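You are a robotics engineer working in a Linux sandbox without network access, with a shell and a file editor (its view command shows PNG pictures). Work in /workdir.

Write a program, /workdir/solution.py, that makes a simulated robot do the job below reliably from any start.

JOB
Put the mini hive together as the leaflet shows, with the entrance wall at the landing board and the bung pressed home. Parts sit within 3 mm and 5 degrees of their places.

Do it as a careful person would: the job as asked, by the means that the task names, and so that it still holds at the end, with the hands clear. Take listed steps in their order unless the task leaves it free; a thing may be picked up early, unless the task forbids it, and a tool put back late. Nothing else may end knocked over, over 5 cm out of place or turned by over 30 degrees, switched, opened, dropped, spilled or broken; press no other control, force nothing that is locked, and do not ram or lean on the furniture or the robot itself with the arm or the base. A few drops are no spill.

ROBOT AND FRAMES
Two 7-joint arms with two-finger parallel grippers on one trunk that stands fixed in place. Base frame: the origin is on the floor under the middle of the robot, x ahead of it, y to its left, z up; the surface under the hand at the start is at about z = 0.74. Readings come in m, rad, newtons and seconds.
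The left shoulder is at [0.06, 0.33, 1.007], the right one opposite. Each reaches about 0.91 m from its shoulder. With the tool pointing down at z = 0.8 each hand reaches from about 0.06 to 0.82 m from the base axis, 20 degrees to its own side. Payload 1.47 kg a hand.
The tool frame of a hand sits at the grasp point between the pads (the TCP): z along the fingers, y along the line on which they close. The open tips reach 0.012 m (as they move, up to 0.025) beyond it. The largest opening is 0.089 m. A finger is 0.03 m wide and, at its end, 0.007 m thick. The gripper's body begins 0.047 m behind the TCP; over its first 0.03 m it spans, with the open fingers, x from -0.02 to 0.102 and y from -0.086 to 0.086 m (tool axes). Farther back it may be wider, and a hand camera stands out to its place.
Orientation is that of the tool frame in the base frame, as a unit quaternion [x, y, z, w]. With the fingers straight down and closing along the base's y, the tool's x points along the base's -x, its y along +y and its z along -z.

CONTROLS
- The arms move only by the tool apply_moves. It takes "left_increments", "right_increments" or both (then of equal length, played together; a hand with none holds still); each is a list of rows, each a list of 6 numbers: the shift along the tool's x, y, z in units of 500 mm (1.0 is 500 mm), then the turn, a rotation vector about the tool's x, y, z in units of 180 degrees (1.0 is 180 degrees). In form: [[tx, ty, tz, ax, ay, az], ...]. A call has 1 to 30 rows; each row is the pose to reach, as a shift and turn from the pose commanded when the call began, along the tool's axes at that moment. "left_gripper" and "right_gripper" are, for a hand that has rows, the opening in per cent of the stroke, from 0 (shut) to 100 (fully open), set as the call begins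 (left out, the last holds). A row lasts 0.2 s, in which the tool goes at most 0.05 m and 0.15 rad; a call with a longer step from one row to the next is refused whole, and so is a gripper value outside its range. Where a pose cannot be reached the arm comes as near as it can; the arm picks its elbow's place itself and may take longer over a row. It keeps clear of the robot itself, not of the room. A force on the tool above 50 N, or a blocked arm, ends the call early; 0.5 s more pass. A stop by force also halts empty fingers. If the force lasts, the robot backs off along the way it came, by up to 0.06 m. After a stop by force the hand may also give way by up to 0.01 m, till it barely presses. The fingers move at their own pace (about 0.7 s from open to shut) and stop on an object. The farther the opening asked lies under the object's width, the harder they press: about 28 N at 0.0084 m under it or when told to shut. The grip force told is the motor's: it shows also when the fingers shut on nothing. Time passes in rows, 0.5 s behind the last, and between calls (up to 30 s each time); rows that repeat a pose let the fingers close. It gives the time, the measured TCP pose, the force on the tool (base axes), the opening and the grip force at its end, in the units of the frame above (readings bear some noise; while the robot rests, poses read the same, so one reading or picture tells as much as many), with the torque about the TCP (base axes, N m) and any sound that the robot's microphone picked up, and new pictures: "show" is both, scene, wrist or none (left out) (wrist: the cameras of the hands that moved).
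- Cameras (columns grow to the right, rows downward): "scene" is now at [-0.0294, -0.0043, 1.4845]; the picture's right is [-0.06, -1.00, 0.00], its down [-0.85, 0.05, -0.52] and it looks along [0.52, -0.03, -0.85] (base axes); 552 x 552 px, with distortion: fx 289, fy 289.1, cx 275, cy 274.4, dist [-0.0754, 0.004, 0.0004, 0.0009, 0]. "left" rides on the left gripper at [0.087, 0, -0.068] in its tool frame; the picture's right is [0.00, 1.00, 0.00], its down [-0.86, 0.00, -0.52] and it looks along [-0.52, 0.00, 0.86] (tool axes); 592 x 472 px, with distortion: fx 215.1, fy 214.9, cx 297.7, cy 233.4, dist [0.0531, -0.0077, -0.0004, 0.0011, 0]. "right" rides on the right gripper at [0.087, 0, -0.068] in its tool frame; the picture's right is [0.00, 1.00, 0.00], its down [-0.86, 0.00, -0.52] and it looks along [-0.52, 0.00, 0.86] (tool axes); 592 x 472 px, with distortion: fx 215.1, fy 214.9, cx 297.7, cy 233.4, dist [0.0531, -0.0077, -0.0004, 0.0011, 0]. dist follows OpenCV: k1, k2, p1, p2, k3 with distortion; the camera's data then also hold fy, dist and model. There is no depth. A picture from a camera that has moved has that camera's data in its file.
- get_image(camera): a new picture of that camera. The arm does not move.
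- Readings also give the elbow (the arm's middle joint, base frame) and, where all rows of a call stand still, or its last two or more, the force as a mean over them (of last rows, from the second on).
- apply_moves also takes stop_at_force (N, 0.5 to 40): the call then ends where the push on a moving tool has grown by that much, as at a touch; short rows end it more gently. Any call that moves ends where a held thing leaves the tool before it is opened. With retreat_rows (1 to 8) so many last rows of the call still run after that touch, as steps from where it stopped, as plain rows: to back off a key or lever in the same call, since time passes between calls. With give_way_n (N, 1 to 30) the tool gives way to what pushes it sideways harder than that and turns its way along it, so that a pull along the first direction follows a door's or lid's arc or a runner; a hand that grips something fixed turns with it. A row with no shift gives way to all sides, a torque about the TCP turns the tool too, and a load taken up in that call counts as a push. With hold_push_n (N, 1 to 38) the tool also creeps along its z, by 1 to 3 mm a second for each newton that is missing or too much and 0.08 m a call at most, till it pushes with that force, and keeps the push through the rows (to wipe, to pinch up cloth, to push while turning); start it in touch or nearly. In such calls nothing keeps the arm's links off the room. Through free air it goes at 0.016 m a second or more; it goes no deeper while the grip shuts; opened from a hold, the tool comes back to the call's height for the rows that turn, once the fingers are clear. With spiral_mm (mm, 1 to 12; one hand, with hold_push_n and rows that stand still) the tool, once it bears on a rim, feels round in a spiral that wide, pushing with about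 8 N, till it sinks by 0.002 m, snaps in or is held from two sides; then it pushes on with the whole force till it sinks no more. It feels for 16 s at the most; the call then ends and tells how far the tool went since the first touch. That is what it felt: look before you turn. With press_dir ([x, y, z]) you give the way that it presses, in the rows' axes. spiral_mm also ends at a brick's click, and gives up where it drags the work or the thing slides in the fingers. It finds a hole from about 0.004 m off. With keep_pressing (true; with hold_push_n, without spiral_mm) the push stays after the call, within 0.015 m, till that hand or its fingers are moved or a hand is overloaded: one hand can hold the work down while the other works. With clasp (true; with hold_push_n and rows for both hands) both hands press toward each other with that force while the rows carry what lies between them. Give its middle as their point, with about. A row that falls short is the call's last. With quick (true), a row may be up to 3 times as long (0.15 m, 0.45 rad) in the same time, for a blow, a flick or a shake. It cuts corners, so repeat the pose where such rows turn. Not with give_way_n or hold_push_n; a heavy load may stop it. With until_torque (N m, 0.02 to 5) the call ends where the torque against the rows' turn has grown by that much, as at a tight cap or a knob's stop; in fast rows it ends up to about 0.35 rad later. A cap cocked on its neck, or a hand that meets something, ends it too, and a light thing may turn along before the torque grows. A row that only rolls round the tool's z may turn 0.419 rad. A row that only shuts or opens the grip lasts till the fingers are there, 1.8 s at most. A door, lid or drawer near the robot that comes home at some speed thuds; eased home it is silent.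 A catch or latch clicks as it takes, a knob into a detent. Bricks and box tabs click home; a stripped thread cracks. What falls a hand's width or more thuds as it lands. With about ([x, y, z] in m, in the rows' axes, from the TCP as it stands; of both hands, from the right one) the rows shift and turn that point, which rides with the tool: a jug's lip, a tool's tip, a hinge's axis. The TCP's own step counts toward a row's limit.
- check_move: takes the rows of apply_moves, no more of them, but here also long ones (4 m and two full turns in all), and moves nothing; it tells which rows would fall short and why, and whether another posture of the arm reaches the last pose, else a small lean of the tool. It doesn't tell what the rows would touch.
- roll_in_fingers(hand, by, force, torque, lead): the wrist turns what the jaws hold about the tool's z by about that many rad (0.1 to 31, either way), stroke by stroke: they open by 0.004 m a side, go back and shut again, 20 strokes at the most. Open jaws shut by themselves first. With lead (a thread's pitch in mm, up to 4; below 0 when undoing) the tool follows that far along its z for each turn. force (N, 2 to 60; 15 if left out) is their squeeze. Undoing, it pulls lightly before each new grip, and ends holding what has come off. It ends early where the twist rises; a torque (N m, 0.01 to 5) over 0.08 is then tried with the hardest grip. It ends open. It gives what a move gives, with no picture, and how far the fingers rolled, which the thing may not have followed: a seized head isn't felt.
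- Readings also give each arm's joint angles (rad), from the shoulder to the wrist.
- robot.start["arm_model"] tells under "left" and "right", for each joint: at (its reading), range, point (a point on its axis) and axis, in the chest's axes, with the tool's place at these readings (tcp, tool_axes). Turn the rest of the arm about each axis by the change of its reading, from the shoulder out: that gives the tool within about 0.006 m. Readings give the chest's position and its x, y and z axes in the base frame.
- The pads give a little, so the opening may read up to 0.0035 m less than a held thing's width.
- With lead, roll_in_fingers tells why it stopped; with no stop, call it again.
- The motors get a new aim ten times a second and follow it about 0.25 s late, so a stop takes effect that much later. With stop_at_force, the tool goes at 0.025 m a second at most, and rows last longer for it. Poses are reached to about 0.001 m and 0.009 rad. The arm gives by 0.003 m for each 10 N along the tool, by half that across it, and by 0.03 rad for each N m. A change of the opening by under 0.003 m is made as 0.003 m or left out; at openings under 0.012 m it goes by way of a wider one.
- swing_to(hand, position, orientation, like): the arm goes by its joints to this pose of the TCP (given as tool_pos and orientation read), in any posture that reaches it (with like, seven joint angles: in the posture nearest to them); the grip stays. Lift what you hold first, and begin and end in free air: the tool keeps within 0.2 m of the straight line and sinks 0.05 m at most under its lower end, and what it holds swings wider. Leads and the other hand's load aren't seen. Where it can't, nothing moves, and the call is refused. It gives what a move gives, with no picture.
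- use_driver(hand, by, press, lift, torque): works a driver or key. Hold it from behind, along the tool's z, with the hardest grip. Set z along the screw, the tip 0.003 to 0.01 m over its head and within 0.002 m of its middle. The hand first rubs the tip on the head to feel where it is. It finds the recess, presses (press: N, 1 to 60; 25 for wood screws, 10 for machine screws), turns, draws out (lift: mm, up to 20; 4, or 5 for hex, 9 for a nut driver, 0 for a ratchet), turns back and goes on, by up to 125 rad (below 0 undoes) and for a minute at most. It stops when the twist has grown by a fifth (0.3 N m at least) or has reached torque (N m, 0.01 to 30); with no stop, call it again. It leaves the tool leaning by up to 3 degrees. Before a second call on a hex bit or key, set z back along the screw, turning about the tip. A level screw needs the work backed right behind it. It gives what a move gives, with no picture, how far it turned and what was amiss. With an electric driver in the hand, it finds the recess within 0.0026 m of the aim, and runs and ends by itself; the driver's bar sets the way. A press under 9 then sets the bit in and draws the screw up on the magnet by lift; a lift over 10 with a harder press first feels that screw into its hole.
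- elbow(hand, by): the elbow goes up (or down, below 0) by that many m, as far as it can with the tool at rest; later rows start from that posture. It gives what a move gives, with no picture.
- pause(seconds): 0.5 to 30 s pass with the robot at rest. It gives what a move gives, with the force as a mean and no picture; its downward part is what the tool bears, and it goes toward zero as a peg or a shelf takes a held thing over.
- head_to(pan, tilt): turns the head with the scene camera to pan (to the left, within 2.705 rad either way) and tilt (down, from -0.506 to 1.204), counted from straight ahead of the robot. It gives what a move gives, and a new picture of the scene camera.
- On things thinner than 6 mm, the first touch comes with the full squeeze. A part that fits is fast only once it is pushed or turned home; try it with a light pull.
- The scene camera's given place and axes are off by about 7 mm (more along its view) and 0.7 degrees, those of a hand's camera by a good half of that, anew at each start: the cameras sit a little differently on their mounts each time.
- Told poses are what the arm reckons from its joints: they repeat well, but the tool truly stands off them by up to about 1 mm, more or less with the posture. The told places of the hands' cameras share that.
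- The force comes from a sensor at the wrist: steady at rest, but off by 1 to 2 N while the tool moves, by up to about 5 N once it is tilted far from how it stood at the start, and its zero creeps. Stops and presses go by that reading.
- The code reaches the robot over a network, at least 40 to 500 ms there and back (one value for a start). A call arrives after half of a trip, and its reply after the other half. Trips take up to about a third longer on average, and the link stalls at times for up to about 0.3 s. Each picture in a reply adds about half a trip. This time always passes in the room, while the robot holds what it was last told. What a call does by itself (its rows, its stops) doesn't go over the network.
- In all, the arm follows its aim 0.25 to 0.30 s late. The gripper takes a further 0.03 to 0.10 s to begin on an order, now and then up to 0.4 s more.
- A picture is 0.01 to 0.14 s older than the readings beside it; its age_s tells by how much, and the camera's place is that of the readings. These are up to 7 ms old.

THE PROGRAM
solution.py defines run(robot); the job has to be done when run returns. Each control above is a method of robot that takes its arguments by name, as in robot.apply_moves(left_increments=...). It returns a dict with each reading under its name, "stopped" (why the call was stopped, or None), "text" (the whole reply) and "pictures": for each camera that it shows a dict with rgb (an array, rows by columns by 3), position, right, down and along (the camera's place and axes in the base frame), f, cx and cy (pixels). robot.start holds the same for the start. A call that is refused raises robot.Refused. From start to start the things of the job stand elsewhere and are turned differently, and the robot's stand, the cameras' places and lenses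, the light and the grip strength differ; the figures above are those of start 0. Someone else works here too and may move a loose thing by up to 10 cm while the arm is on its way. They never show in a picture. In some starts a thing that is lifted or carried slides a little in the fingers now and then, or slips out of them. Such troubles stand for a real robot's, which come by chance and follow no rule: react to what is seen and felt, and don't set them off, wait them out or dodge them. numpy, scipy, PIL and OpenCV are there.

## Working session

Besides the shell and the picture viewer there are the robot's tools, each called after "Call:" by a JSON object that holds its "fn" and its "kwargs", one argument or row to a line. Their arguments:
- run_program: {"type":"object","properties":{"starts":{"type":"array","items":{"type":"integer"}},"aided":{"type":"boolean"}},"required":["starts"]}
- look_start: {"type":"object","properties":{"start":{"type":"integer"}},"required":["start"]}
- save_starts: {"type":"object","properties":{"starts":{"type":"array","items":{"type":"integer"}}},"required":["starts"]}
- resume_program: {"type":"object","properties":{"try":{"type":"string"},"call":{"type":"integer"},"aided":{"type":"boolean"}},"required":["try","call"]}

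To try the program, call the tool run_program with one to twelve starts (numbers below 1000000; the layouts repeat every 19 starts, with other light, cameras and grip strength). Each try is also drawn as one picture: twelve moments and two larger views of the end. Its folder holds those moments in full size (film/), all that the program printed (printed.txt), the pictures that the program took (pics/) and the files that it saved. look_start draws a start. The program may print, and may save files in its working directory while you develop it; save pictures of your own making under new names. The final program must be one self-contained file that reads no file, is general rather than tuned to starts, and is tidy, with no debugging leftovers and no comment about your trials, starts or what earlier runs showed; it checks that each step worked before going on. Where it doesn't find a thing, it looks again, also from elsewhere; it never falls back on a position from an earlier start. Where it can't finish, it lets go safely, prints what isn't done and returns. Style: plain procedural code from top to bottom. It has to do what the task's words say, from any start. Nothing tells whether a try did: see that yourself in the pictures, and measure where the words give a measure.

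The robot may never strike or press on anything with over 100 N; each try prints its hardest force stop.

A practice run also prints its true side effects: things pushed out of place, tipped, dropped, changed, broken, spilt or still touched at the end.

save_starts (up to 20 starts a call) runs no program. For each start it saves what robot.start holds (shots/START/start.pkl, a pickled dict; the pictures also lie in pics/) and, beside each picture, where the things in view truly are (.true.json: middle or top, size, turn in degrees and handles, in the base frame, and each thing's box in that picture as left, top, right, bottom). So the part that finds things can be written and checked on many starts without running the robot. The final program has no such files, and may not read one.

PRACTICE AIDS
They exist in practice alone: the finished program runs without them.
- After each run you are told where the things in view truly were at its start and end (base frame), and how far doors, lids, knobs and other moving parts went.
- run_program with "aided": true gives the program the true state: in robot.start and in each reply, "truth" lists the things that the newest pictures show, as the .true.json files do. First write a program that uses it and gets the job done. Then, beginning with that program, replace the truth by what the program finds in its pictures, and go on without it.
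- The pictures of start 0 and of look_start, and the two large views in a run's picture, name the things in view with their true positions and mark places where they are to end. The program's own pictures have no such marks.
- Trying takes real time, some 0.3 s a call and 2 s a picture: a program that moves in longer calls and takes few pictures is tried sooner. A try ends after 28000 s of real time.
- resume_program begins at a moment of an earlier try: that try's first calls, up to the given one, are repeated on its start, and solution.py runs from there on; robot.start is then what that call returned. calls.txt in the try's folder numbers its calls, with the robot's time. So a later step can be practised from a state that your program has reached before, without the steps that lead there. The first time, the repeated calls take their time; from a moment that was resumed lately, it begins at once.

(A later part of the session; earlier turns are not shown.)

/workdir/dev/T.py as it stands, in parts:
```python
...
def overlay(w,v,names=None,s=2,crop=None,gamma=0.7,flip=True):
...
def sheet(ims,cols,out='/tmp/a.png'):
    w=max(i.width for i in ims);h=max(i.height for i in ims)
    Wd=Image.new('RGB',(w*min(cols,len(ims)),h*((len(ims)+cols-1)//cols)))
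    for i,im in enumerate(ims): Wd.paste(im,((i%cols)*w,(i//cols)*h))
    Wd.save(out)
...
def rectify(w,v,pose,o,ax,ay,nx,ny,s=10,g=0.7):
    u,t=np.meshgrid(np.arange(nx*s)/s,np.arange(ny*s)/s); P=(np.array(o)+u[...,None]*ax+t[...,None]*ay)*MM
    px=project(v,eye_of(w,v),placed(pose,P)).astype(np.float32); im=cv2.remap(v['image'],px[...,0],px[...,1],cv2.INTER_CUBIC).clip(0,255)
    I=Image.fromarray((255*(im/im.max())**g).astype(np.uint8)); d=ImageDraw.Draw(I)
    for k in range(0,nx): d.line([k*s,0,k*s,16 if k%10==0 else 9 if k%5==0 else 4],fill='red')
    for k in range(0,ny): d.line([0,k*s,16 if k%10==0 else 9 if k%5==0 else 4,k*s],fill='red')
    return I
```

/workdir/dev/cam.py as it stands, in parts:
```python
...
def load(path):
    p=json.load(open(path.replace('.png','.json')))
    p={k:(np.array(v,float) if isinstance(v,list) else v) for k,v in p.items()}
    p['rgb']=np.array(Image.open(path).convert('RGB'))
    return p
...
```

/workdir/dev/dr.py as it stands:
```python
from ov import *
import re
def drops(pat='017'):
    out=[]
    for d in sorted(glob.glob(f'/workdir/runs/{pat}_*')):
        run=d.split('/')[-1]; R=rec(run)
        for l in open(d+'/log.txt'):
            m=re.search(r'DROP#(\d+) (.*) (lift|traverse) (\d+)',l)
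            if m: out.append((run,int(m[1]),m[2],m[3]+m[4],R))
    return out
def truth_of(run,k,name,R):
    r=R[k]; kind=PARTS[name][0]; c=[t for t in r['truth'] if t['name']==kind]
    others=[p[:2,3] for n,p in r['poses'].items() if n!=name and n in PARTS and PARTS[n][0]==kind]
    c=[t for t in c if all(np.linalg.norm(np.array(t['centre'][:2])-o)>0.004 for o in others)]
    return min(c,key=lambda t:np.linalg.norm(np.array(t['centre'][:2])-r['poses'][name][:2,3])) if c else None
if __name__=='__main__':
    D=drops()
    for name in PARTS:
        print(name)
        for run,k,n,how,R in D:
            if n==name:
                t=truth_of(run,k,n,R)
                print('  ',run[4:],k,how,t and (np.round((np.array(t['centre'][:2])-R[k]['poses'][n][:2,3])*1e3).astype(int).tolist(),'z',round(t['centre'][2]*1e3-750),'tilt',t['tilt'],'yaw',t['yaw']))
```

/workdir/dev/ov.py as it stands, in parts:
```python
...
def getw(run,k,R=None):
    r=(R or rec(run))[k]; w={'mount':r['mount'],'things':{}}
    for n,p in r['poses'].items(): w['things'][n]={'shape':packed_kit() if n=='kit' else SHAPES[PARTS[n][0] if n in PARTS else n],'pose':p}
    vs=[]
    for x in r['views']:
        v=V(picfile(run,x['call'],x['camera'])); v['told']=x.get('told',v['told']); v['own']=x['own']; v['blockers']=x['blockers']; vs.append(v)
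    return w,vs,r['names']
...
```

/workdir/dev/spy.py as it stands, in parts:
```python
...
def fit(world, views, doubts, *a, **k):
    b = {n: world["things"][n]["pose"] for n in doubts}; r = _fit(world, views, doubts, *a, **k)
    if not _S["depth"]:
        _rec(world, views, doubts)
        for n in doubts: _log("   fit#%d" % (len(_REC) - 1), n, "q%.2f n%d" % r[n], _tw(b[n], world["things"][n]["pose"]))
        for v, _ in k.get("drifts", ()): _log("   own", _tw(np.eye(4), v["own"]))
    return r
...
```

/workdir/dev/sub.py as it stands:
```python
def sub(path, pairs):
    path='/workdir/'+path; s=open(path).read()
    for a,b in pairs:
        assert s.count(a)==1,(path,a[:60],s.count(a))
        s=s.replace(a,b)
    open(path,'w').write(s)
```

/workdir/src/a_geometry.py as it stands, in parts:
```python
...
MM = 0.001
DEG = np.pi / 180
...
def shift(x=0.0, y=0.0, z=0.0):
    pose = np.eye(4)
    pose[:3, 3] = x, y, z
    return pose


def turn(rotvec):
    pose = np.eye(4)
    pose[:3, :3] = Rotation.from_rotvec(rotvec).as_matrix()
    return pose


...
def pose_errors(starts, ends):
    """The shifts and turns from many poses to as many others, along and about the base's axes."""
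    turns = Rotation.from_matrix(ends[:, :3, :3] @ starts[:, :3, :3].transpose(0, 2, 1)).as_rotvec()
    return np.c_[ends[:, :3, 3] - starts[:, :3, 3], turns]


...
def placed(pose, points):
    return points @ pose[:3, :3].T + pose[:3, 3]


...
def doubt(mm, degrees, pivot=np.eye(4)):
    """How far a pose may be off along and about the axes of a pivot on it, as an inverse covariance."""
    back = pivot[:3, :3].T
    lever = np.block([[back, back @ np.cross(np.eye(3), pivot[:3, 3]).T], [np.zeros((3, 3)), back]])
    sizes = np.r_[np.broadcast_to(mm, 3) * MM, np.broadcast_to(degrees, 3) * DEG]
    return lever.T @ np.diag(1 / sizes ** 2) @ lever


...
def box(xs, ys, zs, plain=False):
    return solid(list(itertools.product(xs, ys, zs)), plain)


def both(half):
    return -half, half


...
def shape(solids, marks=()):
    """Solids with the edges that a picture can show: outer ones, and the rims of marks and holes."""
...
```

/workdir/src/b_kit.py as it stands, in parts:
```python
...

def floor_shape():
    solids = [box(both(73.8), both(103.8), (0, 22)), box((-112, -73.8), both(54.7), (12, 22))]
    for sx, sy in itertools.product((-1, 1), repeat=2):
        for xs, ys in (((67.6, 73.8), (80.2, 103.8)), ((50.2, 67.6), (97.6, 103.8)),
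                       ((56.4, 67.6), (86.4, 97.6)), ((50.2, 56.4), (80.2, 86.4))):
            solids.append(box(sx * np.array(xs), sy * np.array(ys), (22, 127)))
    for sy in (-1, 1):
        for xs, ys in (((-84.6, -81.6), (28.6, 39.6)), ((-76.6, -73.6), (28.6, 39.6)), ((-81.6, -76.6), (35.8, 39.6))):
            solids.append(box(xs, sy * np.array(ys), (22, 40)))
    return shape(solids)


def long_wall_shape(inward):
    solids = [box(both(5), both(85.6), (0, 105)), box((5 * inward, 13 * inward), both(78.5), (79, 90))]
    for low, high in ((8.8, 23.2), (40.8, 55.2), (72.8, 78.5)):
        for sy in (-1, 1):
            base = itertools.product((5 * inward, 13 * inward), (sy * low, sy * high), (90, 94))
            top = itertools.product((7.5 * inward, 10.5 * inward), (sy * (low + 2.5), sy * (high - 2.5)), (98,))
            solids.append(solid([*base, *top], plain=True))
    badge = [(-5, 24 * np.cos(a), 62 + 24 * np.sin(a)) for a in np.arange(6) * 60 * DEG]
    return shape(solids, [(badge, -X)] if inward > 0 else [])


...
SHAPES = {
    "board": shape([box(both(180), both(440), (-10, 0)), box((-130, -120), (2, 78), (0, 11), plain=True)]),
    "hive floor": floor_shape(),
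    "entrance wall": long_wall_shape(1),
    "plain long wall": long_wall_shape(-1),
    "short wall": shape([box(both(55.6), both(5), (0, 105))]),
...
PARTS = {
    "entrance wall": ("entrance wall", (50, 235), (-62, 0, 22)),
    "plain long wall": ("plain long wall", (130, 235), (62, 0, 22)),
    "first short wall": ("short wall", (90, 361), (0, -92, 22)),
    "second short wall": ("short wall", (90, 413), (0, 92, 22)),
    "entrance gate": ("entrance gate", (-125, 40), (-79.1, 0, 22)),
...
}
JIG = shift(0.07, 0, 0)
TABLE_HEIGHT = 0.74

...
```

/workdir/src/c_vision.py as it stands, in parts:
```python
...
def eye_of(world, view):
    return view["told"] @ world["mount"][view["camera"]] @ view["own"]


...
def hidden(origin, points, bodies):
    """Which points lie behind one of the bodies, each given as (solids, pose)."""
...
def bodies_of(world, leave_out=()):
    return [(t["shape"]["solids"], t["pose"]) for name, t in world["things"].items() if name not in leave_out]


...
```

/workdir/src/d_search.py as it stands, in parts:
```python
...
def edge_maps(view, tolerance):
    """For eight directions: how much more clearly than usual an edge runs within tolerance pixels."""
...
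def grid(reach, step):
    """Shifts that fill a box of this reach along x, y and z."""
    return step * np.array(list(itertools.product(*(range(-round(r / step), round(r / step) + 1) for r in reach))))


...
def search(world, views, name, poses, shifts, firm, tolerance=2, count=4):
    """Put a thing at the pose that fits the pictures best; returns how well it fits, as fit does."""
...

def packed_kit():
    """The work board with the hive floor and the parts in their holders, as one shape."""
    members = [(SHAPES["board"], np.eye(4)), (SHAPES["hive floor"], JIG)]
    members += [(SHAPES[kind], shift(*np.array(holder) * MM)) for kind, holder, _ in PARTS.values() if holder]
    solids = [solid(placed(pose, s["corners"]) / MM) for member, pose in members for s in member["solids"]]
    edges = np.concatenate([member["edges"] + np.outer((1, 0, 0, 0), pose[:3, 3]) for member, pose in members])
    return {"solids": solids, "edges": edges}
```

```bash
cd /workdir/dev; cp -r ../src /workdir/dev/src_015; python3 - <<'EOF'
from sub import sub
sub('src/b_kit.py',[('''def floor_shape():''','''def board_shape():
    """The work board with the rails of its holders and of the floor's jig."""
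    rails = [box((-130, -120), (2, 78), (0, 11))]
    for s in (-1, 1):
        rails += [box((x + 5.6 * s, x + 14 * s), ys, (0, 16)) for x in (50, 130) for ys in ((165, 195), (275, 305))]
        rails += [box((50, 130), (y + 5.6 * s, y + 14 * s), (0, 16)) for y in (361, 413)]
        rails += [box((-125, -65), (y + 12 * s, y + 18 * s), (0, 10)) for y in range(181, 406, 56)]
        rails += [box((20, 120), (104.5 * s, 114 * s), (0, 8)), box((70 + 74.5 * s, 70 + 82 * s), both(70), (0, 8))]
    return shape([box(both(180), both(440), (-10, 0))] + [{**rail, "plain": True} for rail in rails])


def floor_shape():'''),
('''shape([box(both(180), both(440), (-10, 0)), box((-130, -120), (2, 78), (0, 11), plain=True)])''','board_shape()'),
('''JIG = shift(0.07, 0, 0)
''','''# kind: the least and greatest hue and the least saturation of its paint, and the middle and half size of what is painted
YELLOW, GREEN = (28, 52, 0.8), (60, 160, 0.33)
PAINTS = {
    "entrance wall": (YELLOW, (0, 0, 52.5), (5, 85.6, 52.5)),
    "plain long wall": (YELLOW, (0, 0, 52.5), (5, 85.6, 52.5)),
    "short wall": (YELLOW, (0, 0, 52.5), (55.6, 5, 52.5)),
    "entrance gate": (GREEN, (0, 0, 21), (2, 35, 19)),
    "wax frame": (YELLOW, (0, 0, 44), (37, 2, 37)),
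    "frame feeder": (GREEN, (0, 0, 47), (45, 11, 47)),
}
JIG = shift(0.07, 0, 0)
''')])
sub('src/d_search.py',[('''def packed_kit():''','''def paint_map(world, view, name, paint):
    """Above 0 where a picture shows this paint, below 0 where it does not, and 0 where a known thing is seen."""
    hue, saturation, _ = cv2.split(cv2.cvtColor(cv2.GaussianBlur(view["image"] / 255, (0, 0), 1), cv2.COLOR_RGB2HSV))
    eye, (rows, cols) = eye_of(world, view), np.mgrid[1:hue.shape[0]:3, 1:hue.shape[1]:3]
    rays = np.stack([cols, rows, np.ones_like(cols)], -1).reshape(-1, 3) @ np.linalg.inv(view["lens"]).T
    known = hidden(eye[:3, 3], placed(eye, rays), bodies_of(world, ("board", name)) + view["blockers"])
    known = cv2.resize(known.reshape(rows.shape).astype(np.float32), hue.shape[::-1]) > 0
    return np.where((hue > paint[0]) & (hue < paint[1]) & (saturation > paint[2]), 1, -0.7) * (view["inside"] & ~known)


def painted_pose(world, views, name, spot, reach):
    """The pose, however tilted, in which a part's outline covers most of its paint in these views.

    Random poses about the spot are thinned to the best and scattered again, ever more finely.
    The pose is that of the middle of what is painted.
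    """
    paint, _, half = PAINTS[PARTS[name][0]]
    half, points, areas = np.array(half) * MM, [], []
    for axis, side in itertools.product(range(3), (-1, 1)):
        counts = np.where((np.arange(3) == axis) | (half == half.min()), 1, 6)
        face = np.array(list(itertools.product(*((2 * np.arange(n) + 1) / n - 1 for n in counts)))) + side * np.eye(3)[axis]
        points += list(face * half)
        areas += [side * np.eye(3)[axis] / half[axis] / len(face)] * len(face)
    points, areas = np.array(points, np.float32), np.array(areas, np.float32)
    maps, dice = [paint_map(world, view, name, paint) for view in views], np.random.default_rng(0)
    middles = spot + dice.uniform(-1, 1, (40000, 3)) * reach
    turns = Rotation.from_quat(dice.normal(size=(len(middles), 4)))
    for spread in np.geomspace(1, 0.04, 14):
        scores, axes = np.zeros(len(middles)), turns.as_matrix().astype(np.float32)
        for view, marks in zip(views, maps):
            eye = eye_of(world, view)
            to_pixels = (view["lens"] @ eye[:3, :3].T).astype(np.float32)
            toward = (middles - eye[:3, 3]).astype(np.float32)[..., None]
            cols, rows, depth = (to_pixels @ (axes @ points.T + toward)).transpose(1, 0, 2)
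            depth = depth.clip(0.05)
            cols, rows = (cols / depth + 0.5).clip(0, marks.shape[1] - 1), (rows / depth + 0.5).clip(0, marks.shape[0] - 1)
            facing = -((toward.transpose(0, 2, 1) @ axes)[:, 0] @ areas.T + (areas * points).sum(1)).clip(None, 0)
            seen = cv2.GaussianBlur(marks, (0, 0), 2 + 6 * spread)[rows.astype(np.int32), cols.astype(np.int32)]
            scores += (seen * facing / depth ** 3).sum(1)
        best = np.argsort(-np.where((abs(middles - spot) <= reach).all(1), scores, -np.inf))[:int(300 * spread)]
        pose = shift(*middles[best[0]])
        pose[:3, :3] = axes[best[0]]
        best = dice.choice(best, 8000)
        middles = middles[best] + dice.normal(0, 0.012 * spread, (len(best), 3))
        turns = Rotation.from_rotvec(dice.normal(0, 0.3 * spread, (len(best), 3))) * turns[best]
    return pose


def packed_kit():''')])
EOF
cat > tp.py <<'EOF'
from dr import *
from multiprocessing import Pool
def clutter_free(w,run,k,name,R):
    pass
def locate_painted(world, views, name, spot, reach):
    _, middle, half = PAINTS[PARTS[name][0]]
    middle, thin = shift(*np.array(middle) * MM), np.eye(3)[np.argmin(half)]
    found = painted_pose(world, views, name, spot, reach)
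    poses = [found @ turn(thin * a * DEG) @ turn(Z * b * DEG) @ np.linalg.inv(middle) for a in (0, 90, 180, 270) for b in (0, 180)]
    return found, search(world, views, name, poses, grid((0.006,) * 3, 0.003), doubt(6, 6, middle), 3, 8)
def one(i):
    run,k,name,how,R=D[i]; w,vs,_=getw(run,k,R); t=truth_of(run,k,name,R); t0=time.time()
    if t['centre'][2]<0.7: return ''
    spot=np.r_[w['things'][name]['pose'][:2,3],0.75+0.09]
    f,r=locate_painted(w,vs,name,spot,np.array([0.17,0.17,0.1])); p=w['things'][name]['pose']; sh=w['things'][name]['shape']
    c=placed(p,(sh['low']+sh['high'])/2); e=(c-t['centre'])*1e3; tilt=np.degrees(np.arccos(np.clip(p[2,2],-1,1)))
    if 'short' in name: tilt=min(tilt,180-tilt)
    ok=np.linalg.norm(e)<4 and abs(tilt-t['tilt'])<4
    pickle.dump(p,open(f'/tmp/found_{run}_{k}.pkl','wb'))
    return '%s %s:%d %s q%.2f n%d err %s tilt %.0f/%d colour %s %.0fs'%('ok ' if ok else 'BAD',run[9:],k,name,*r,e.round(),tilt,t['tilt'],((f[:3,3]-t['centre'])*1e3).round(),time.time()-t0)
D=[d for d in drops() if PARTS[d[2]][0] in PAINTS]
if __name__=='__main__':
    idx=[i for i,d in enumerate(D) if len(sys.argv)<2 or '%s:%d'%(d[0][9:],d[1]) in sys.argv[1:]]
    with Pool(2) as P: out=P.map(one,idx,1)
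    print('\n'.join(o for o in out if o.startswith('BAD') or len(idx)<10)); good=[o for o in out if o.startswith('ok')]; print(len(good),'of',len(out),'ok; q:',sorted(float(o.split(' q')[1][:4]) for o in good)[:12])
EOF
export OMP_NUM_THREADS=1 OPENBLAS_NUM_THREADS=1; time python3 tp.py
```

```text
BAD 0:56 entrance wall q0.68 n306 err [-14.  -0.  -4.] tilt 101/101 colour [-11.   7.  -1.] 3s
BAD 0:59 plain long wall q0.30 n375 err [-31.  37.  41.] tilt 76/83 colour [-28.  32.  50.] 3s
BAD 0:62 first short wall q0.30 n335 err [ -78. -110.  142.] tilt 84/0 colour [ -78. -107.  135.] 3s
BAD 0:65 second short wall q0.29 n234 err [ -76. -130.  141.] tilt 53/0 colour [ -79. -124.  135.] 3s
BAD 0:68 entrance gate q0.73 n113 err [-1.  1. -3.] tilt 5/0 colour [-2.  1.  1.] 2s
BAD 0:71 first wax frame q0.35 n376 err [ -24. -150.  151.] tilt 50/90 colour [ -31. -158.  149.] 3s
BAD 0:74 second wax frame q0.28 n397 err [  59. -119.   67.] tilt 100/0 colour [  56. -123.   71.] 2s
BAD 0:77 third wax frame q0.34 n368 err [ 66. -97.  62.] tilt 124/0 colour [  60. -102.   71.] 2s
BAD 0:80 fourth wax frame q0.37 n510 err [ 27. -82. 120.] tilt 132/31 colour [ 24. -90. 127.] 2s
BAD 11:57 entrance wall q0.40 n300 err [ 4. -0.  0.] tilt 148/101 colour [ 5.  3. -6.] 3s
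BAD 11:60 plain long wall q0.68 n253 err [-224.   28.    3.] tilt 103/92 colour [-221.   31.    0.] 3s
BAD 11:63 first short wall q0.32 n282 err [ -81. -122.    8.] tilt 64/0 colour [ -83. -123.   10.] 2s
BAD 11:66 second short wall q0.34 n280 err [ -86. -163.   12.] tilt 27/0 colour [ -85. -163.   12.] 2s
BAD 11:72 first wax frame q0.38 n218 err [ 48.   9. 140.] tilt 122/48 colour [ 43.   6. 139.] 2s
BAD 11:75 second wax frame q0.34 n343 err [ 97. -35. 102.] tilt 115/90 colour [ 92. -41. 105.] 2s
BAD 11:80 frame feeder q0.45 n372 err [-2. -4. 20.] tilt 50/77 colour [ -7. -10.  22.] 2s
BAD 15:56 entrance wall q0.45 n332 err [-1.  0.  5.] tilt 79/47 colour [-6. -4. 21.] 3s
BAD 15:60 first short wall q0.42 n400 err [ -30. -123.   75.] tilt 28/0 colour [ -27. -130.   80.] 2s
BAD 15:63 second short wall q0.39 n347 err [ -37. -154.   86.] tilt 38/0 colour [ -34. -155.   94.] 2s
BAD 15:69 first wax frame q0.39 n412 err [  87. -183.  134.] tilt 80/102 colour [  84. -188.  138.] 2s
BAD 15:72 second wax frame q0.36 n395 err [  75. -215.  135.] tilt 91/102 colour [  78. -218.  144.] 2s
BAD 15:75 third wax frame q0.37 n497 err [ 67.  17. 150.] tilt 85/90 colour [ 61.  15. 143.] 3s
BAD 17:59 plain long wall q0.64 n333 err [-5.  1. -1.] tilt 125/51 colour [-5.  7.  6.] 3s
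BAD 17:62 first short wall q0.39 n274 err [  -1. -164.  -14.] tilt 81/0 colour [  -3. -170.  -14.] 2s
BAD 17:65 second short wall q0.35 n297 err [ -23. -163.   98.] tilt 70/0 colour [ -30. -156.   92.] 2s
BAD 17:68 entrance gate q0.17 n52 err [169. -54.   8.] tilt 43/0 colour [163. -58.   0.] 3s
BAD 17:71 first wax frame q0.45 n303 err [ -58. -181.  175.] tilt 88/92 colour [ -64. -178.  172.] 2s
BAD 17:74 second wax frame q0.38 n397 err [ -87. -202.  179.] tilt 6/92 colour [ -81. -208.  180.] 3s
BAD 17:77 third wax frame q0.41 n344 err [ 112. -119.   75.] tilt 40/85 colour [ 116. -116.   80.] 2s
BAD 2:59 plain long wall q0.81 n202 err [ 1. -0. -8.] tilt 91/92 colour [-5.  2. -3.] 3s
BAD 2:62 first short wall q0.50 n220 err [ 103. -148.   -6.] tilt 64/0 colour [ 109. -146.  -13.] 2s
BAD 2:65 second short wall q0.42 n239 err [ -6. -15.   5.] tilt 79/0 colour [ -5. -22.  12.] 3s
BAD 2:68 entrance gate q0.17 n114 err [154. -24.  12.] tilt 117/6 colour [162. -30.  19.] 2s
BAD 2:71 first wax frame q0.40 n232 err [  20. -197.  186.] tilt 47/102 colour [  25. -200.  182.] 2s
BAD 2:74 second wax frame q0.37 n507 err [  50. -241.  160.] tilt 108/102 colour [  55. -237.  164.] 2s
BAD 2:77 third wax frame q0.38 n300 err [  85. -108.   89.] tilt 108/0 colour [  85. -110.   95.] 2s
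BAD 4:59 plain long wall q0.46 n310 err [-50. -21.  -3.] tilt 53/8 colour [-61. -14.   5.] 2s
BAD 4:62 first short wall q0.36 n265 err [-168. -120.  130.] tilt 77/0 colour [-171. -117.  136.] 2s
BAD 4:65 second short wall q0.34 n263 err [-73. -94. 109.] tilt 50/0 colour [-70. -94. 115.] 2s
BAD 4:68 entrance gate q0.42 n185 err [ 7.  2. -4.] tilt 64/0 colour [ 8.  0. -1.] 3s
BAD 7:59 plain long wall q0.47 n372 err [-39.  -5.  16.] tilt 56/0 colour [-39. -11.  29.] 2s
BAD 7:62 first short wall q0.39 n270 err [-55. -26. -43.] tilt 81/0 colour [-57. -24. -33.] 2s
BAD 7:65 second short wall q0.26 n354 err [  -3. -138.   98.] tilt 34/0 colour [ -10. -135.  104.] 2s
BAD 7:68 entrance gate q0.71 n102 err [-0.  1. -4.] tilt 5/0 colour [ 0.  0. -3.] 2s
BAD 7:71 first wax frame q0.25 n433 err [  10. -129.  109.] tilt 127/82 colour [  14. -138.  114.] 2s
BAD 7:74 second wax frame q0.38 n348 err [ -60. -129.  138.] tilt 171/82 colour [ -65. -134.  140.] 2s
BAD 7:77 third wax frame q0.29 n274 err [179. -71.  97.] tilt 89/90 colour [170. -75.  94.] 2s
BAD 8:56 entrance wall q0.42 n308 err [ 3.  5. -1.] tilt 108/46 colour [ 3. 13. -4.] 2s
BAD 8:60 first short wall q0.39 n379 err [ -35. -134.   90.] tilt 39/0 colour [ -29. -134.   90.] 2s
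BAD 8:63 second short wall q0.45 n232 err [ -45. -154.  118.] tilt 48/0 colour [ -52. -148.  125.] 2s
BAD 8:66 entrance gate q0.35 n54 err [151.  -4.   2.] tilt 57/0 colour [158. -14.   9.] 2s
BAD 8:69 first wax frame q0.40 n333 err [  82. -183.  155.] tilt 99/102 colour [  77. -190.  152.] 2s
BAD 8:72 second wax frame q0.38 n283 err [  69. -120.  110.] tilt 106/0 colour [  63. -117.  117.] 2s
BAD 8:75 third wax frame q0.40 n301 err [ 51. -12. 128.] tilt 96/0 colour [ 58. -22. 122.] 2s
BAD 8:78 fourth wax frame q0.35 n248 err [ 40. -56. 147.] tilt 64/0 colour [ 46. -47. 138.] 2s
8 of 64 ok; q: [0.72, 0.79, 0.8, 0.8, 0.82, 0.83, 0.85, 0.89]
real	1m18.694s
user	2m24.503s
sys	0m9.335s
```

```bash
cd /workdir/dev; cat > pm.py <<'EOF'
from dr import *
D=drops(); ims=[]
for a in sys.argv[1:]:
    run,k,name,how,R=[d for d in D if '%s:%d'%(d[0][9:],d[1])==a][0]; w,vs,_=getw(run,k,R)
    w['things'][name]['pose']=pickle.load(open(f'/tmp/found_{run}_{k}.pkl','rb'))
    for v in vs:
        m=paint_map(w,v,name,PAINTS[PARTS[name][0]][0]); I=np.array(overlay(w,v,[name],s=1,flip=False)).astype(float)
        I[m==0]*=0.35; I[m>0]=I[m>0]*0.5+(120,0,120); ims.append(Image.fromarray(I.astype(np.uint8)).rotate(180))
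sheet(ims,3)
EOF
python3 pm.py 15:56 11:57
```

```text
(no output)
```

View /tmp/a.png

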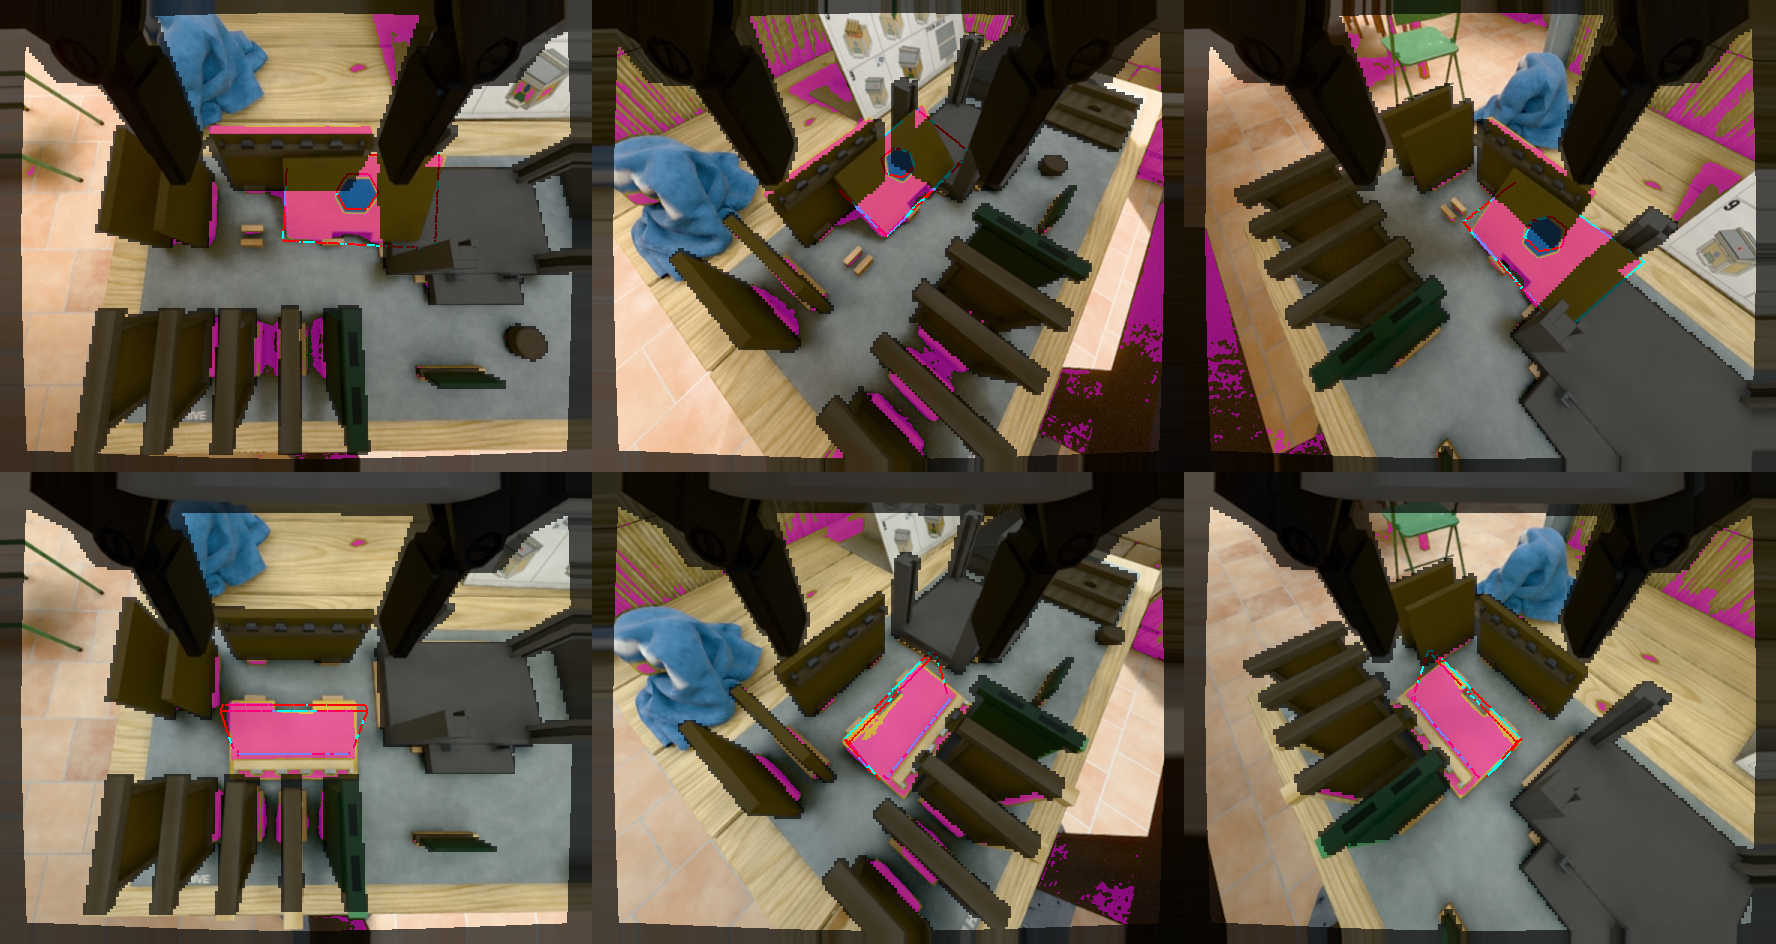

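```bash
cd /workdir/dev; python3 - <<'EOF'
s=open('/workdir/src/d_search.py').read()
a=s.index('def paint_map'); b=s.index('def packed_kit')
new='''def paint_map(world, view, name):
    """Above 0 where a picture shows a part's paint, below 0 where it does not, and 0 where that tells nothing."""
    paint, eye = PAINTS[PARTS[name][0]][0], eye_of(world, view)
    hue, saturation, _ = cv2.split(cv2.cvtColor(cv2.GaussianBlur(view["image"] / 255, (0, 0), 1), cv2.COLOR_RGB2HSV))
    rows, cols = np.mgrid[1:hue.shape[0]:3, 1:hue.shape[1]:3]
    ends = placed(eye, np.stack([cols, rows, np.ones_like(cols)], -1).reshape(-1, 3) @ np.linalg.inv(view["lens"]).T)
    unlike = ["hive floor"] + [other for other, (kind, _, _) in PARTS.items() if kind not in PAINTS or PAINTS[kind][0] != paint]
    covered, taken = (cv2.resize(hidden(eye[:3, 3], ends, bodies_of(world, ["board", name] + left_out) + view["blockers"])
                                 .reshape(rows.shape).astype(np.float32), hue.shape[::-1]) > 0 for left_out in ([], unlike))
    painted = (hue > paint[0]) & (hue < paint[1]) & (saturation > paint[2])
    return np.where(painted, 1.0 * ~taken, -0.6 * ~covered) * view["inside"]


def box_faces(middle, half):
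    """Points all over a box, and the outward area that each stands for."""
    points, areas = [], []
    for axis, side in itertools.product(np.eye(3), (-1, 1)):
        counts = np.where((axis > 0) | (half == half.min()), 1, 5)
        face = np.array(list(itertools.product(*((2 * np.arange(n) + 1) / n - 1 for n in counts)))) + side * axis
        points += list(middle + face * half)
        areas += [4 * side * axis * half.prod() / half / len(face)] * len(face)
    return np.array(points), np.array(areas)


def pixels_of(view, eye, poses, points):
    """For many poses at once: the columns, rows and depths of a thing's points."""
    to_pixels = (view["lens"] @ np.linalg.inv(eye)[:3] @ poses).astype(np.float32)
    cols, rows, depth = (to_pixels[..., :3] @ points.T.astype(np.float32) + to_pixels[..., 3:]).transpose(1, 0, 2)
    depth = depth.clip(0.05)
    return cols / depth, rows / depth, depth


def pick(maps, cols, rows, *layers):
    return maps[(*layers, (rows + 0.5).clip(0, maps.shape[-2] - 1).astype(int), (cols + 0.5).clip(0, maps.shape[-1] - 1).astype(int))]


def support(view, eye, poses, edges, steps, faces, paints):
    """For many poses at once: how well a picture's edges and paint bear each one out."""
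    seen_from = ((eye[:3, 3] - poses[:, :3, 3])[:, None] @ poses[:, :3, :3])[:, 0]
    distance = np.linalg.norm(seen_from, axis=1)
    cols, rows, _ = pixels_of(view, eye, poses, edges[:, 0])
    to_cols, to_rows, _ = pixels_of(view, eye, poses, edges[:, 0] + MM * edges[:, 1])
    turned = np.rint(np.arctan2(to_cols - cols, rows - to_rows) * 8 / np.pi).astype(int) % 8
    shows = np.maximum(*(seen_from @ edges[:, k].T - (edges[:, k] * edges[:, 0]).sum(1) for k in (2, 3))) > 0
    score = (pick(steps, cols, rows, turned) * shows).sum(1) / (shows.sum(1) + 10)
    if faces is not None:
        points, areas = faces
        facing = (seen_from @ areas.T - (areas * points).sum(1)).clip(0) / distance[:, None] / np.linalg.norm(areas, axis=1).sum()
        score += PW * (pick(paints, *pixels_of(view, eye, poses, points)[:2]) * facing).sum(1)
    return score


PW = 2


def tumbled_poses(world, views, name, last, reach):
    """The likeliest poses of a part that lies anyhow within reach of where it was last.

    Random poses that rest on the board or the hive are thinned to the best and scattered again, ever more finely.
    """
    body, kind, dice = world["things"][name]["shape"], PARTS[name][0], np.random.default_rng(0)
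    middle, corners = (body["low"] + body["high"]) / 2, np.concatenate([s["corners"] for s in body["solids"]])
    edges = body["edges"][np.linspace(0, len(body["edges"]) - 1, 110).astype(int)]
    faces = box_faces(*np.array(PAINTS[kind][1:]) * MM) if kind in PAINTS else None
    paints = [paint_map(world, view, name) if faces else view["inside"] * 0.0 for view in views]
    hive = world["things"]["hive floor"]["pose"][:3, 3]
    places = np.c_[placed(last, middle)[:2] + dice.uniform(-reach, reach, (60000, 2)), dice.uniform(-0.01, 0.02, 60000)]
    places[::4, 2] = dice.uniform(0, 0.15, 15000)
    turns = Rotation.from_quat(dice.normal(size=(len(places), 4)))
    for spread in np.geomspace(1, 0.06, 12):
        poses = np.tile(np.eye(4), (len(places), 1, 1))
        poses[:, :3, :3] = turns.as_matrix()
        poses[:, :2, 3] = places[:, :2] - poses[:, :2, :3] @ middle
        poses[:, 2, 3] = hive[2] + places[:, 2] - (poses[:, 2, :3] @ corners.T).min(1)
        scores = sum(support(view, eye_of(world, view), poses, edges, edge_maps(view, round(2 + 5 * spread)), faces,
                             cv2.GaussianBlur(paint, (0, 0), 2 + 4 * spread)) for view, paint in zip(views, paints))
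        ceiling = np.where((abs(places[:, :2] - hive[:2]) < (0.1, 0.13)).all(1), 0.15, 0.02)
        scores[(places[:, 2] < -0.012) | (places[:, 2] > ceiling)] = -np.inf
        order, leaders = np.argsort(-scores)[:3000], []
        while len(order) and len(leaders) < 8 + 200 * spread:
            leaders.append(order[0])
            errors = pose_errors(poses[order[:1]].repeat(len(order), 0), poses[order])
            order = order[(np.linalg.norm(errors[:, :3], axis=1) > 0.015) | (np.linalg.norm(errors[:, 3:], axis=1) > 0.3)]
        parents = np.resize(leaders, 12000)
        scatter = spread * (np.arange(len(parents)) >= len(leaders))[:, None]
        places = places[parents] + dice.normal(0, 0.012, (len(parents), 3)) * scatter * (1, 1, 0.5)
        turns = Rotation.from_rotvec(dice.normal(0, 0.25, (len(parents), 3)) * scatter) * turns[parents]
    return poses[leaders]


'''
open('/workdir/src/d_search.py','w').write(s[:a]+new+s[b:])
EOF
cat > tp.py <<'EOF'
from dr import *
from multiprocessing import Pool
import os
def locate_any(world, views, name, last, reach):
    thing=world['things'][name]; middle=shift(*(thing['shape']['low']+thing['shape']['high'])/2); res=[]
    P=tumbled_poses(world, views, name, last, reach)
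    for p in P[:12]:
        thing['pose']=p; r=fit(world,views,{name:doubt(5,5,middle)},(5,3))[name]; res.append((r,thing['pose']))
    j=max(range(len(res)),key=lambda j:res[j][0][0]*res[j][0][1]/(res[j][0][1]+15)); thing['pose']=res[j][1]
    return j,res[j][0]
def err(w,name,t):
    p=w['things'][name]['pose']; sh=w['things'][name]['shape']
    c=placed(p,(sh['low']+sh['high'])/2); e=(c-t['centre'])*1e3; tilt=np.degrees(np.arccos(np.clip(p[2,2],-1,1)))
    if 'short' in name: tilt=min(tilt,180-tilt)
    return e,tilt,np.linalg.norm(e)<4 and abs(tilt-t['tilt'])<4
def world_of(run,k,R,name):
    w,vs,_=getw(run,k,R)
    for r2,k2,n2,_,_ in D:
        if r2==run and k2<k and os.path.exists(f'/workdir/dev/gt/{run}_{k2}.pkl'):
            w['things'][n2]={'shape':SHAPES[PARTS[n2][0]],'pose':pickle.load(open(f'/workdir/dev/gt/{run}_{k2}.pkl','rb'))}
    return w,vs
def one(run):
    out=[]
    for r2,k,name,how,R in D:
        if r2!=run or (len(sys.argv)>1 and '%s:%d'%(run[9:],k) not in sys.argv[1:]): continue
        w,vs=world_of(run,k,R,name); t=truth_of(run,k,name,R); t0=time.time()
        if t['centre'][2]<0.7 or (name=='crown board') or (name=='hive roof' and not t['tilt']): continue
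        j,r=locate_any(w,vs,name,w['things'][name]['pose'],0.15); e,tilt,ok=err(w,name,t); p=w['things'][name]['pose']
        pickle.dump(p,open(f'/tmp/found_{run}_{k}.pkl','wb')); f=f'/workdir/dev/gt/{run}_{k}.pkl'
        out.append('%s %s:%d %s q%.2f n%d #%d err %s tilt %.0f/%d %.0fs'%('ok ' if ok else 'BAD',run[9:],k,name,*r,j,e.round(),tilt,t['tilt'],time.time()-t0))
        if not ok and not os.path.exists(f):
            sh=w['things'][name]['shape']; locate_any(w,vs,name,shift(*(np.array(t['centre'])-(sh['low']+sh['high'])/2)),0.005); ok=err(w,name,t)[2]; out[-1]+=' gt %d'%ok
        if ok and not os.path.exists(f): pickle.dump(w['things'][name]['pose'],open(f,'wb'))
    return out
D=drops()
if __name__=='__main__':
    os.makedirs('gt',exist_ok=True)
    with Pool(2) as P: out=sum(P.map(one,sorted({d[0] for d in D}),1),[])
    print('\n'.join(o for o in out if o.startswith('BAD') or len(out)<14)); good=[o for o in out if o.startswith('ok')]; print(len(good),'of',len(out),'ok; q:',sorted(float(o.split(' q')[1][:4]) for o in good)[:12],'ranks',sorted(int(o.split('#')[1].split()[0]) for o in good)[-12:])
EOF
export OMP_NUM_THREADS=1 OPENBLAS_NUM_THREADS=1; time python3 tp.py 0:56 11:57 15:56 17:56 2:56 4:56 7:56 8:56 7:84
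```

```text
ok  0:56 entrance wall q0.84 n331 #0 err [ 1. -0. -1.] tilt 99/101 13s
ok  11:57 entrance wall q0.86 n347 #0 err [ 1. -0. -1.] tilt 99/101 11s
ok  15:56 entrance wall q0.84 n333 #0 err [ 1. -0. -0.] tilt 47/47 11s
ok  17:56 entrance wall q0.90 n326 #2 err [-1.  0.  0.] tilt 8/8 11s
BAD 2:56 entrance wall q0.76 n376 #1 err [0. 1. 2.] tilt 173/8 10s gt 1
BAD 4:56 entrance wall q0.78 n389 #0 err [-7.  4.  1.] tilt 165/16 10s gt 1
ok  7:56 entrance wall q0.83 n357 #1 err [0. 1. 0.] tilt 8/8 14s
ok  7:84 hive roof q0.72 n980 #0 err [0. 0. 1.] tilt 35/35 12s
ok  8:56 entrance wall q0.84 n323 #0 err [ 0. -1.  1.] tilt 46/46 14s
7 of 9 ok; q: [0.72, 0.83, 0.84, 0.84, 0.84, 0.86, 0.9] ranks [0, 0, 0, 0, 0, 1, 2]
real	1m7.403s
user	1m50.126s
sys	0m13.419s
```

```bash
cd /workdir/dev; python3 - <<'EOF'
from dr import *
ims=[]
for run,k in (('017_start0',56),('017_start11',57),('017_start15',56)):
    w,vs,_=getw(run,k); p=pickle.load(open(f'gt/{run}_{k}.pkl','rb'))
    ims.append(rectify(w,vs[0],p,(5 if p[2,0]>0 else -5,-50,-10),Y,Z,100,45,s=6))
sheet(ims,3)
EOF
```

```text
(no output)
```

View /tmp/a.png

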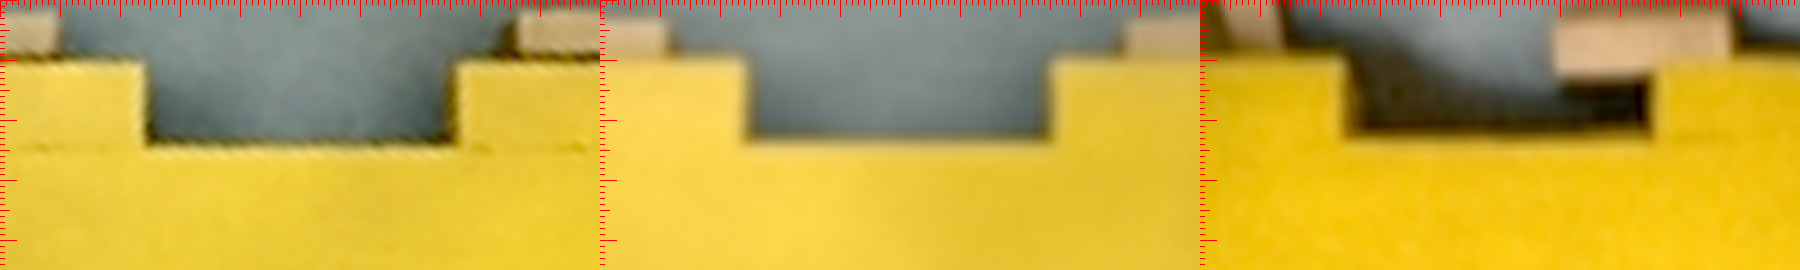

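```bash
cd /workdir/dev; python3 - <<'EOF'
from sub import sub
sub('src/b_kit.py',[('''    solids = [box(both(5), both(85.6), (0, 105)), box((5 * inward, 13 * inward), both(78.5), (79, 90))]
''','''    notch = 14 if inward > 0 else 0
    solids = [box(both(5), both(85.6), (notch, 105)), box((5 * inward, 13 * inward), both(78.5), (79, 90))]
    solids += [box(both(5), (25.5 * sy, 85.6 * sy), (0, notch)) for sy in (-1, 1) if notch]
''')])
sub('dev/tp.py',[('''    for p in P[:12]:''','''    thin=np.eye(3)[np.argmin(thing['shape']['high']-thing['shape']['low'])]
    flips=[middle@turn(thin*a*DEG)@turn(Z*b*DEG)@np.linalg.inv(middle) for a in (0,90,180,270) for b in (0,180)]
    for p in list(P[:8])+[p@f for p in P[:2] for f in flips[1:]]:'''),("res[j][0][0]*res[j][0][1]/(res[j][0][1]+15)","res[j][0][0]*res[j][0][1]/(res[j][0][1]+15)+0.01*res[j][1][2,2]")])
EOF
export OMP_NUM_THREADS=1 OPENBLAS_NUM_THREADS=1; time timeout 570 python3 tp.py > /tmp/tp.txt; cat /tmp/tp.txt
```

```text
real	9m30.009s
user	0m0.670s
sys	0m0.112s
```

```bash
cd /workdir/dev; pkill -f tp.py; export OMP_NUM_THREADS=1 OPENBLAS_NUM_THREADS=1; ls gt | wc -l; (nohup python3 tp.py > /tmp/tp.txt 2>&1 &); python3 - <<'EOF'
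from T import *
st=pickle.load(open('/workdir/shots/0/start.pkl','rb')); m=st['arm_model']['left']
T=shift(*m['tcp']); T[:3,:3]=np.array(m['tool_axes']).T
print((placed(np.linalg.inv(T),np.array(m['point']))*1e3).round()); print(np.array(m['range']))
EOF
cat plantest.py
```

```text
48
[[ 309.   51.  108.]
 [ 309.   51.  108.]
 [ 377.  246. -100.]
 [ 337.  228. -130.]
 [  59.   48. -247.]
 [  59.   48. -247.]
 [   0.    0. -150.]]
[[-3.05  3.05]
 [-2.02  2.06]
 [-3.05  3.05]
 [-0.05  3.16]
 [-3.05  3.05]
 [-1.66  3.11]
 [-3.05  3.05]]
from T import *
import sys
class Fake:
    def __init__(s,job): s.job=job
    def upd(s,h,q):
        j=s.job; T=arm_chain(j,h,q)[0][0]; r=dict(j['reading']); r[h+'_joint angles']=q[0]; r[h+'_tool_pos']=T[:3,3]; r[h+'_orientation']=Rotation.from_matrix(T[:3,:3]).as_quat(); r['stopped']=None; r['text']=''; return r
    def apply_moves(s,**k):
        h='left' if 'left_increments' in k else 'right'; q=np.array(s.job['reading'][h+'_joint angles'])[None]; T0=arm_chain(s.job,h,q)[0][0]
        for row in k[h+'_increments']: q=follow(s.job,h,q,(T0@twist_pose(np.array(row)*np.repeat((0.5,np.pi),3)))[None],6)
        return s.upd(h,q)
    def swing_to(s,hand,position,orientation,like): s.job['swings']+=1; return s.upd(hand,np.array([like]))
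def mkjob(s):
    st=pickle.load(open(f'/workdir/shots/{s}/start.pkl','rb'))
    job={'arms':st['arm_model'],'chest':shift(*st['chest position']),'reading':st,'world':W0(s),'post':dict.fromkeys(HANDS),'snapped':False,'swings':0}
    job['robot']=Fake(job); job['aim']={h:tool_of(job,h) for h in HANDS}; return job
if __name__=='__main__':
  for s in map(int,sys.argv[1:]):
    job=mkjob(s); w=job['world']; t=w['truth']['cork bung']
    if t['tilt']>0: w['things']['cork bung']['pose']=shift(*t['centre'])@turn(-Y*t['tilt']*DEG)@shift(z=-0.0095)
    out='%2d %s '%(s,w['things']['board']['pose'][:2,3]); t0=time.time()
    take_turn(job,'left')
    for n in PARTS:
        job['swings']=0
        try: p=make_plan(job,n)
        except Mishap as m: out+=' NONE'; p=None
        if p:
            T=w['things'][n]['pose']@p['tool']; h=p['hand']
            seat=seats_of(w,n)[0]@p['swivel']; travel(job,h,p['entry'],p['posture']); glide(job,h,at_least(w,seat@p['tool'],0.22))
            out+=' %s%s%.0f/%.0f%s'%(h[0].upper(),'' if job['post'][OTHER[h]]=='watching' else '!',p['cost'],np.degrees(np.arccos(-T[2,2].clip(-1,1))),'s'*job['swings'])
        w['things'][n]['pose']=seats_of(w,n)[0]
    print(out,'%.0fs'%(time.time()-t0),flush=True)
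```

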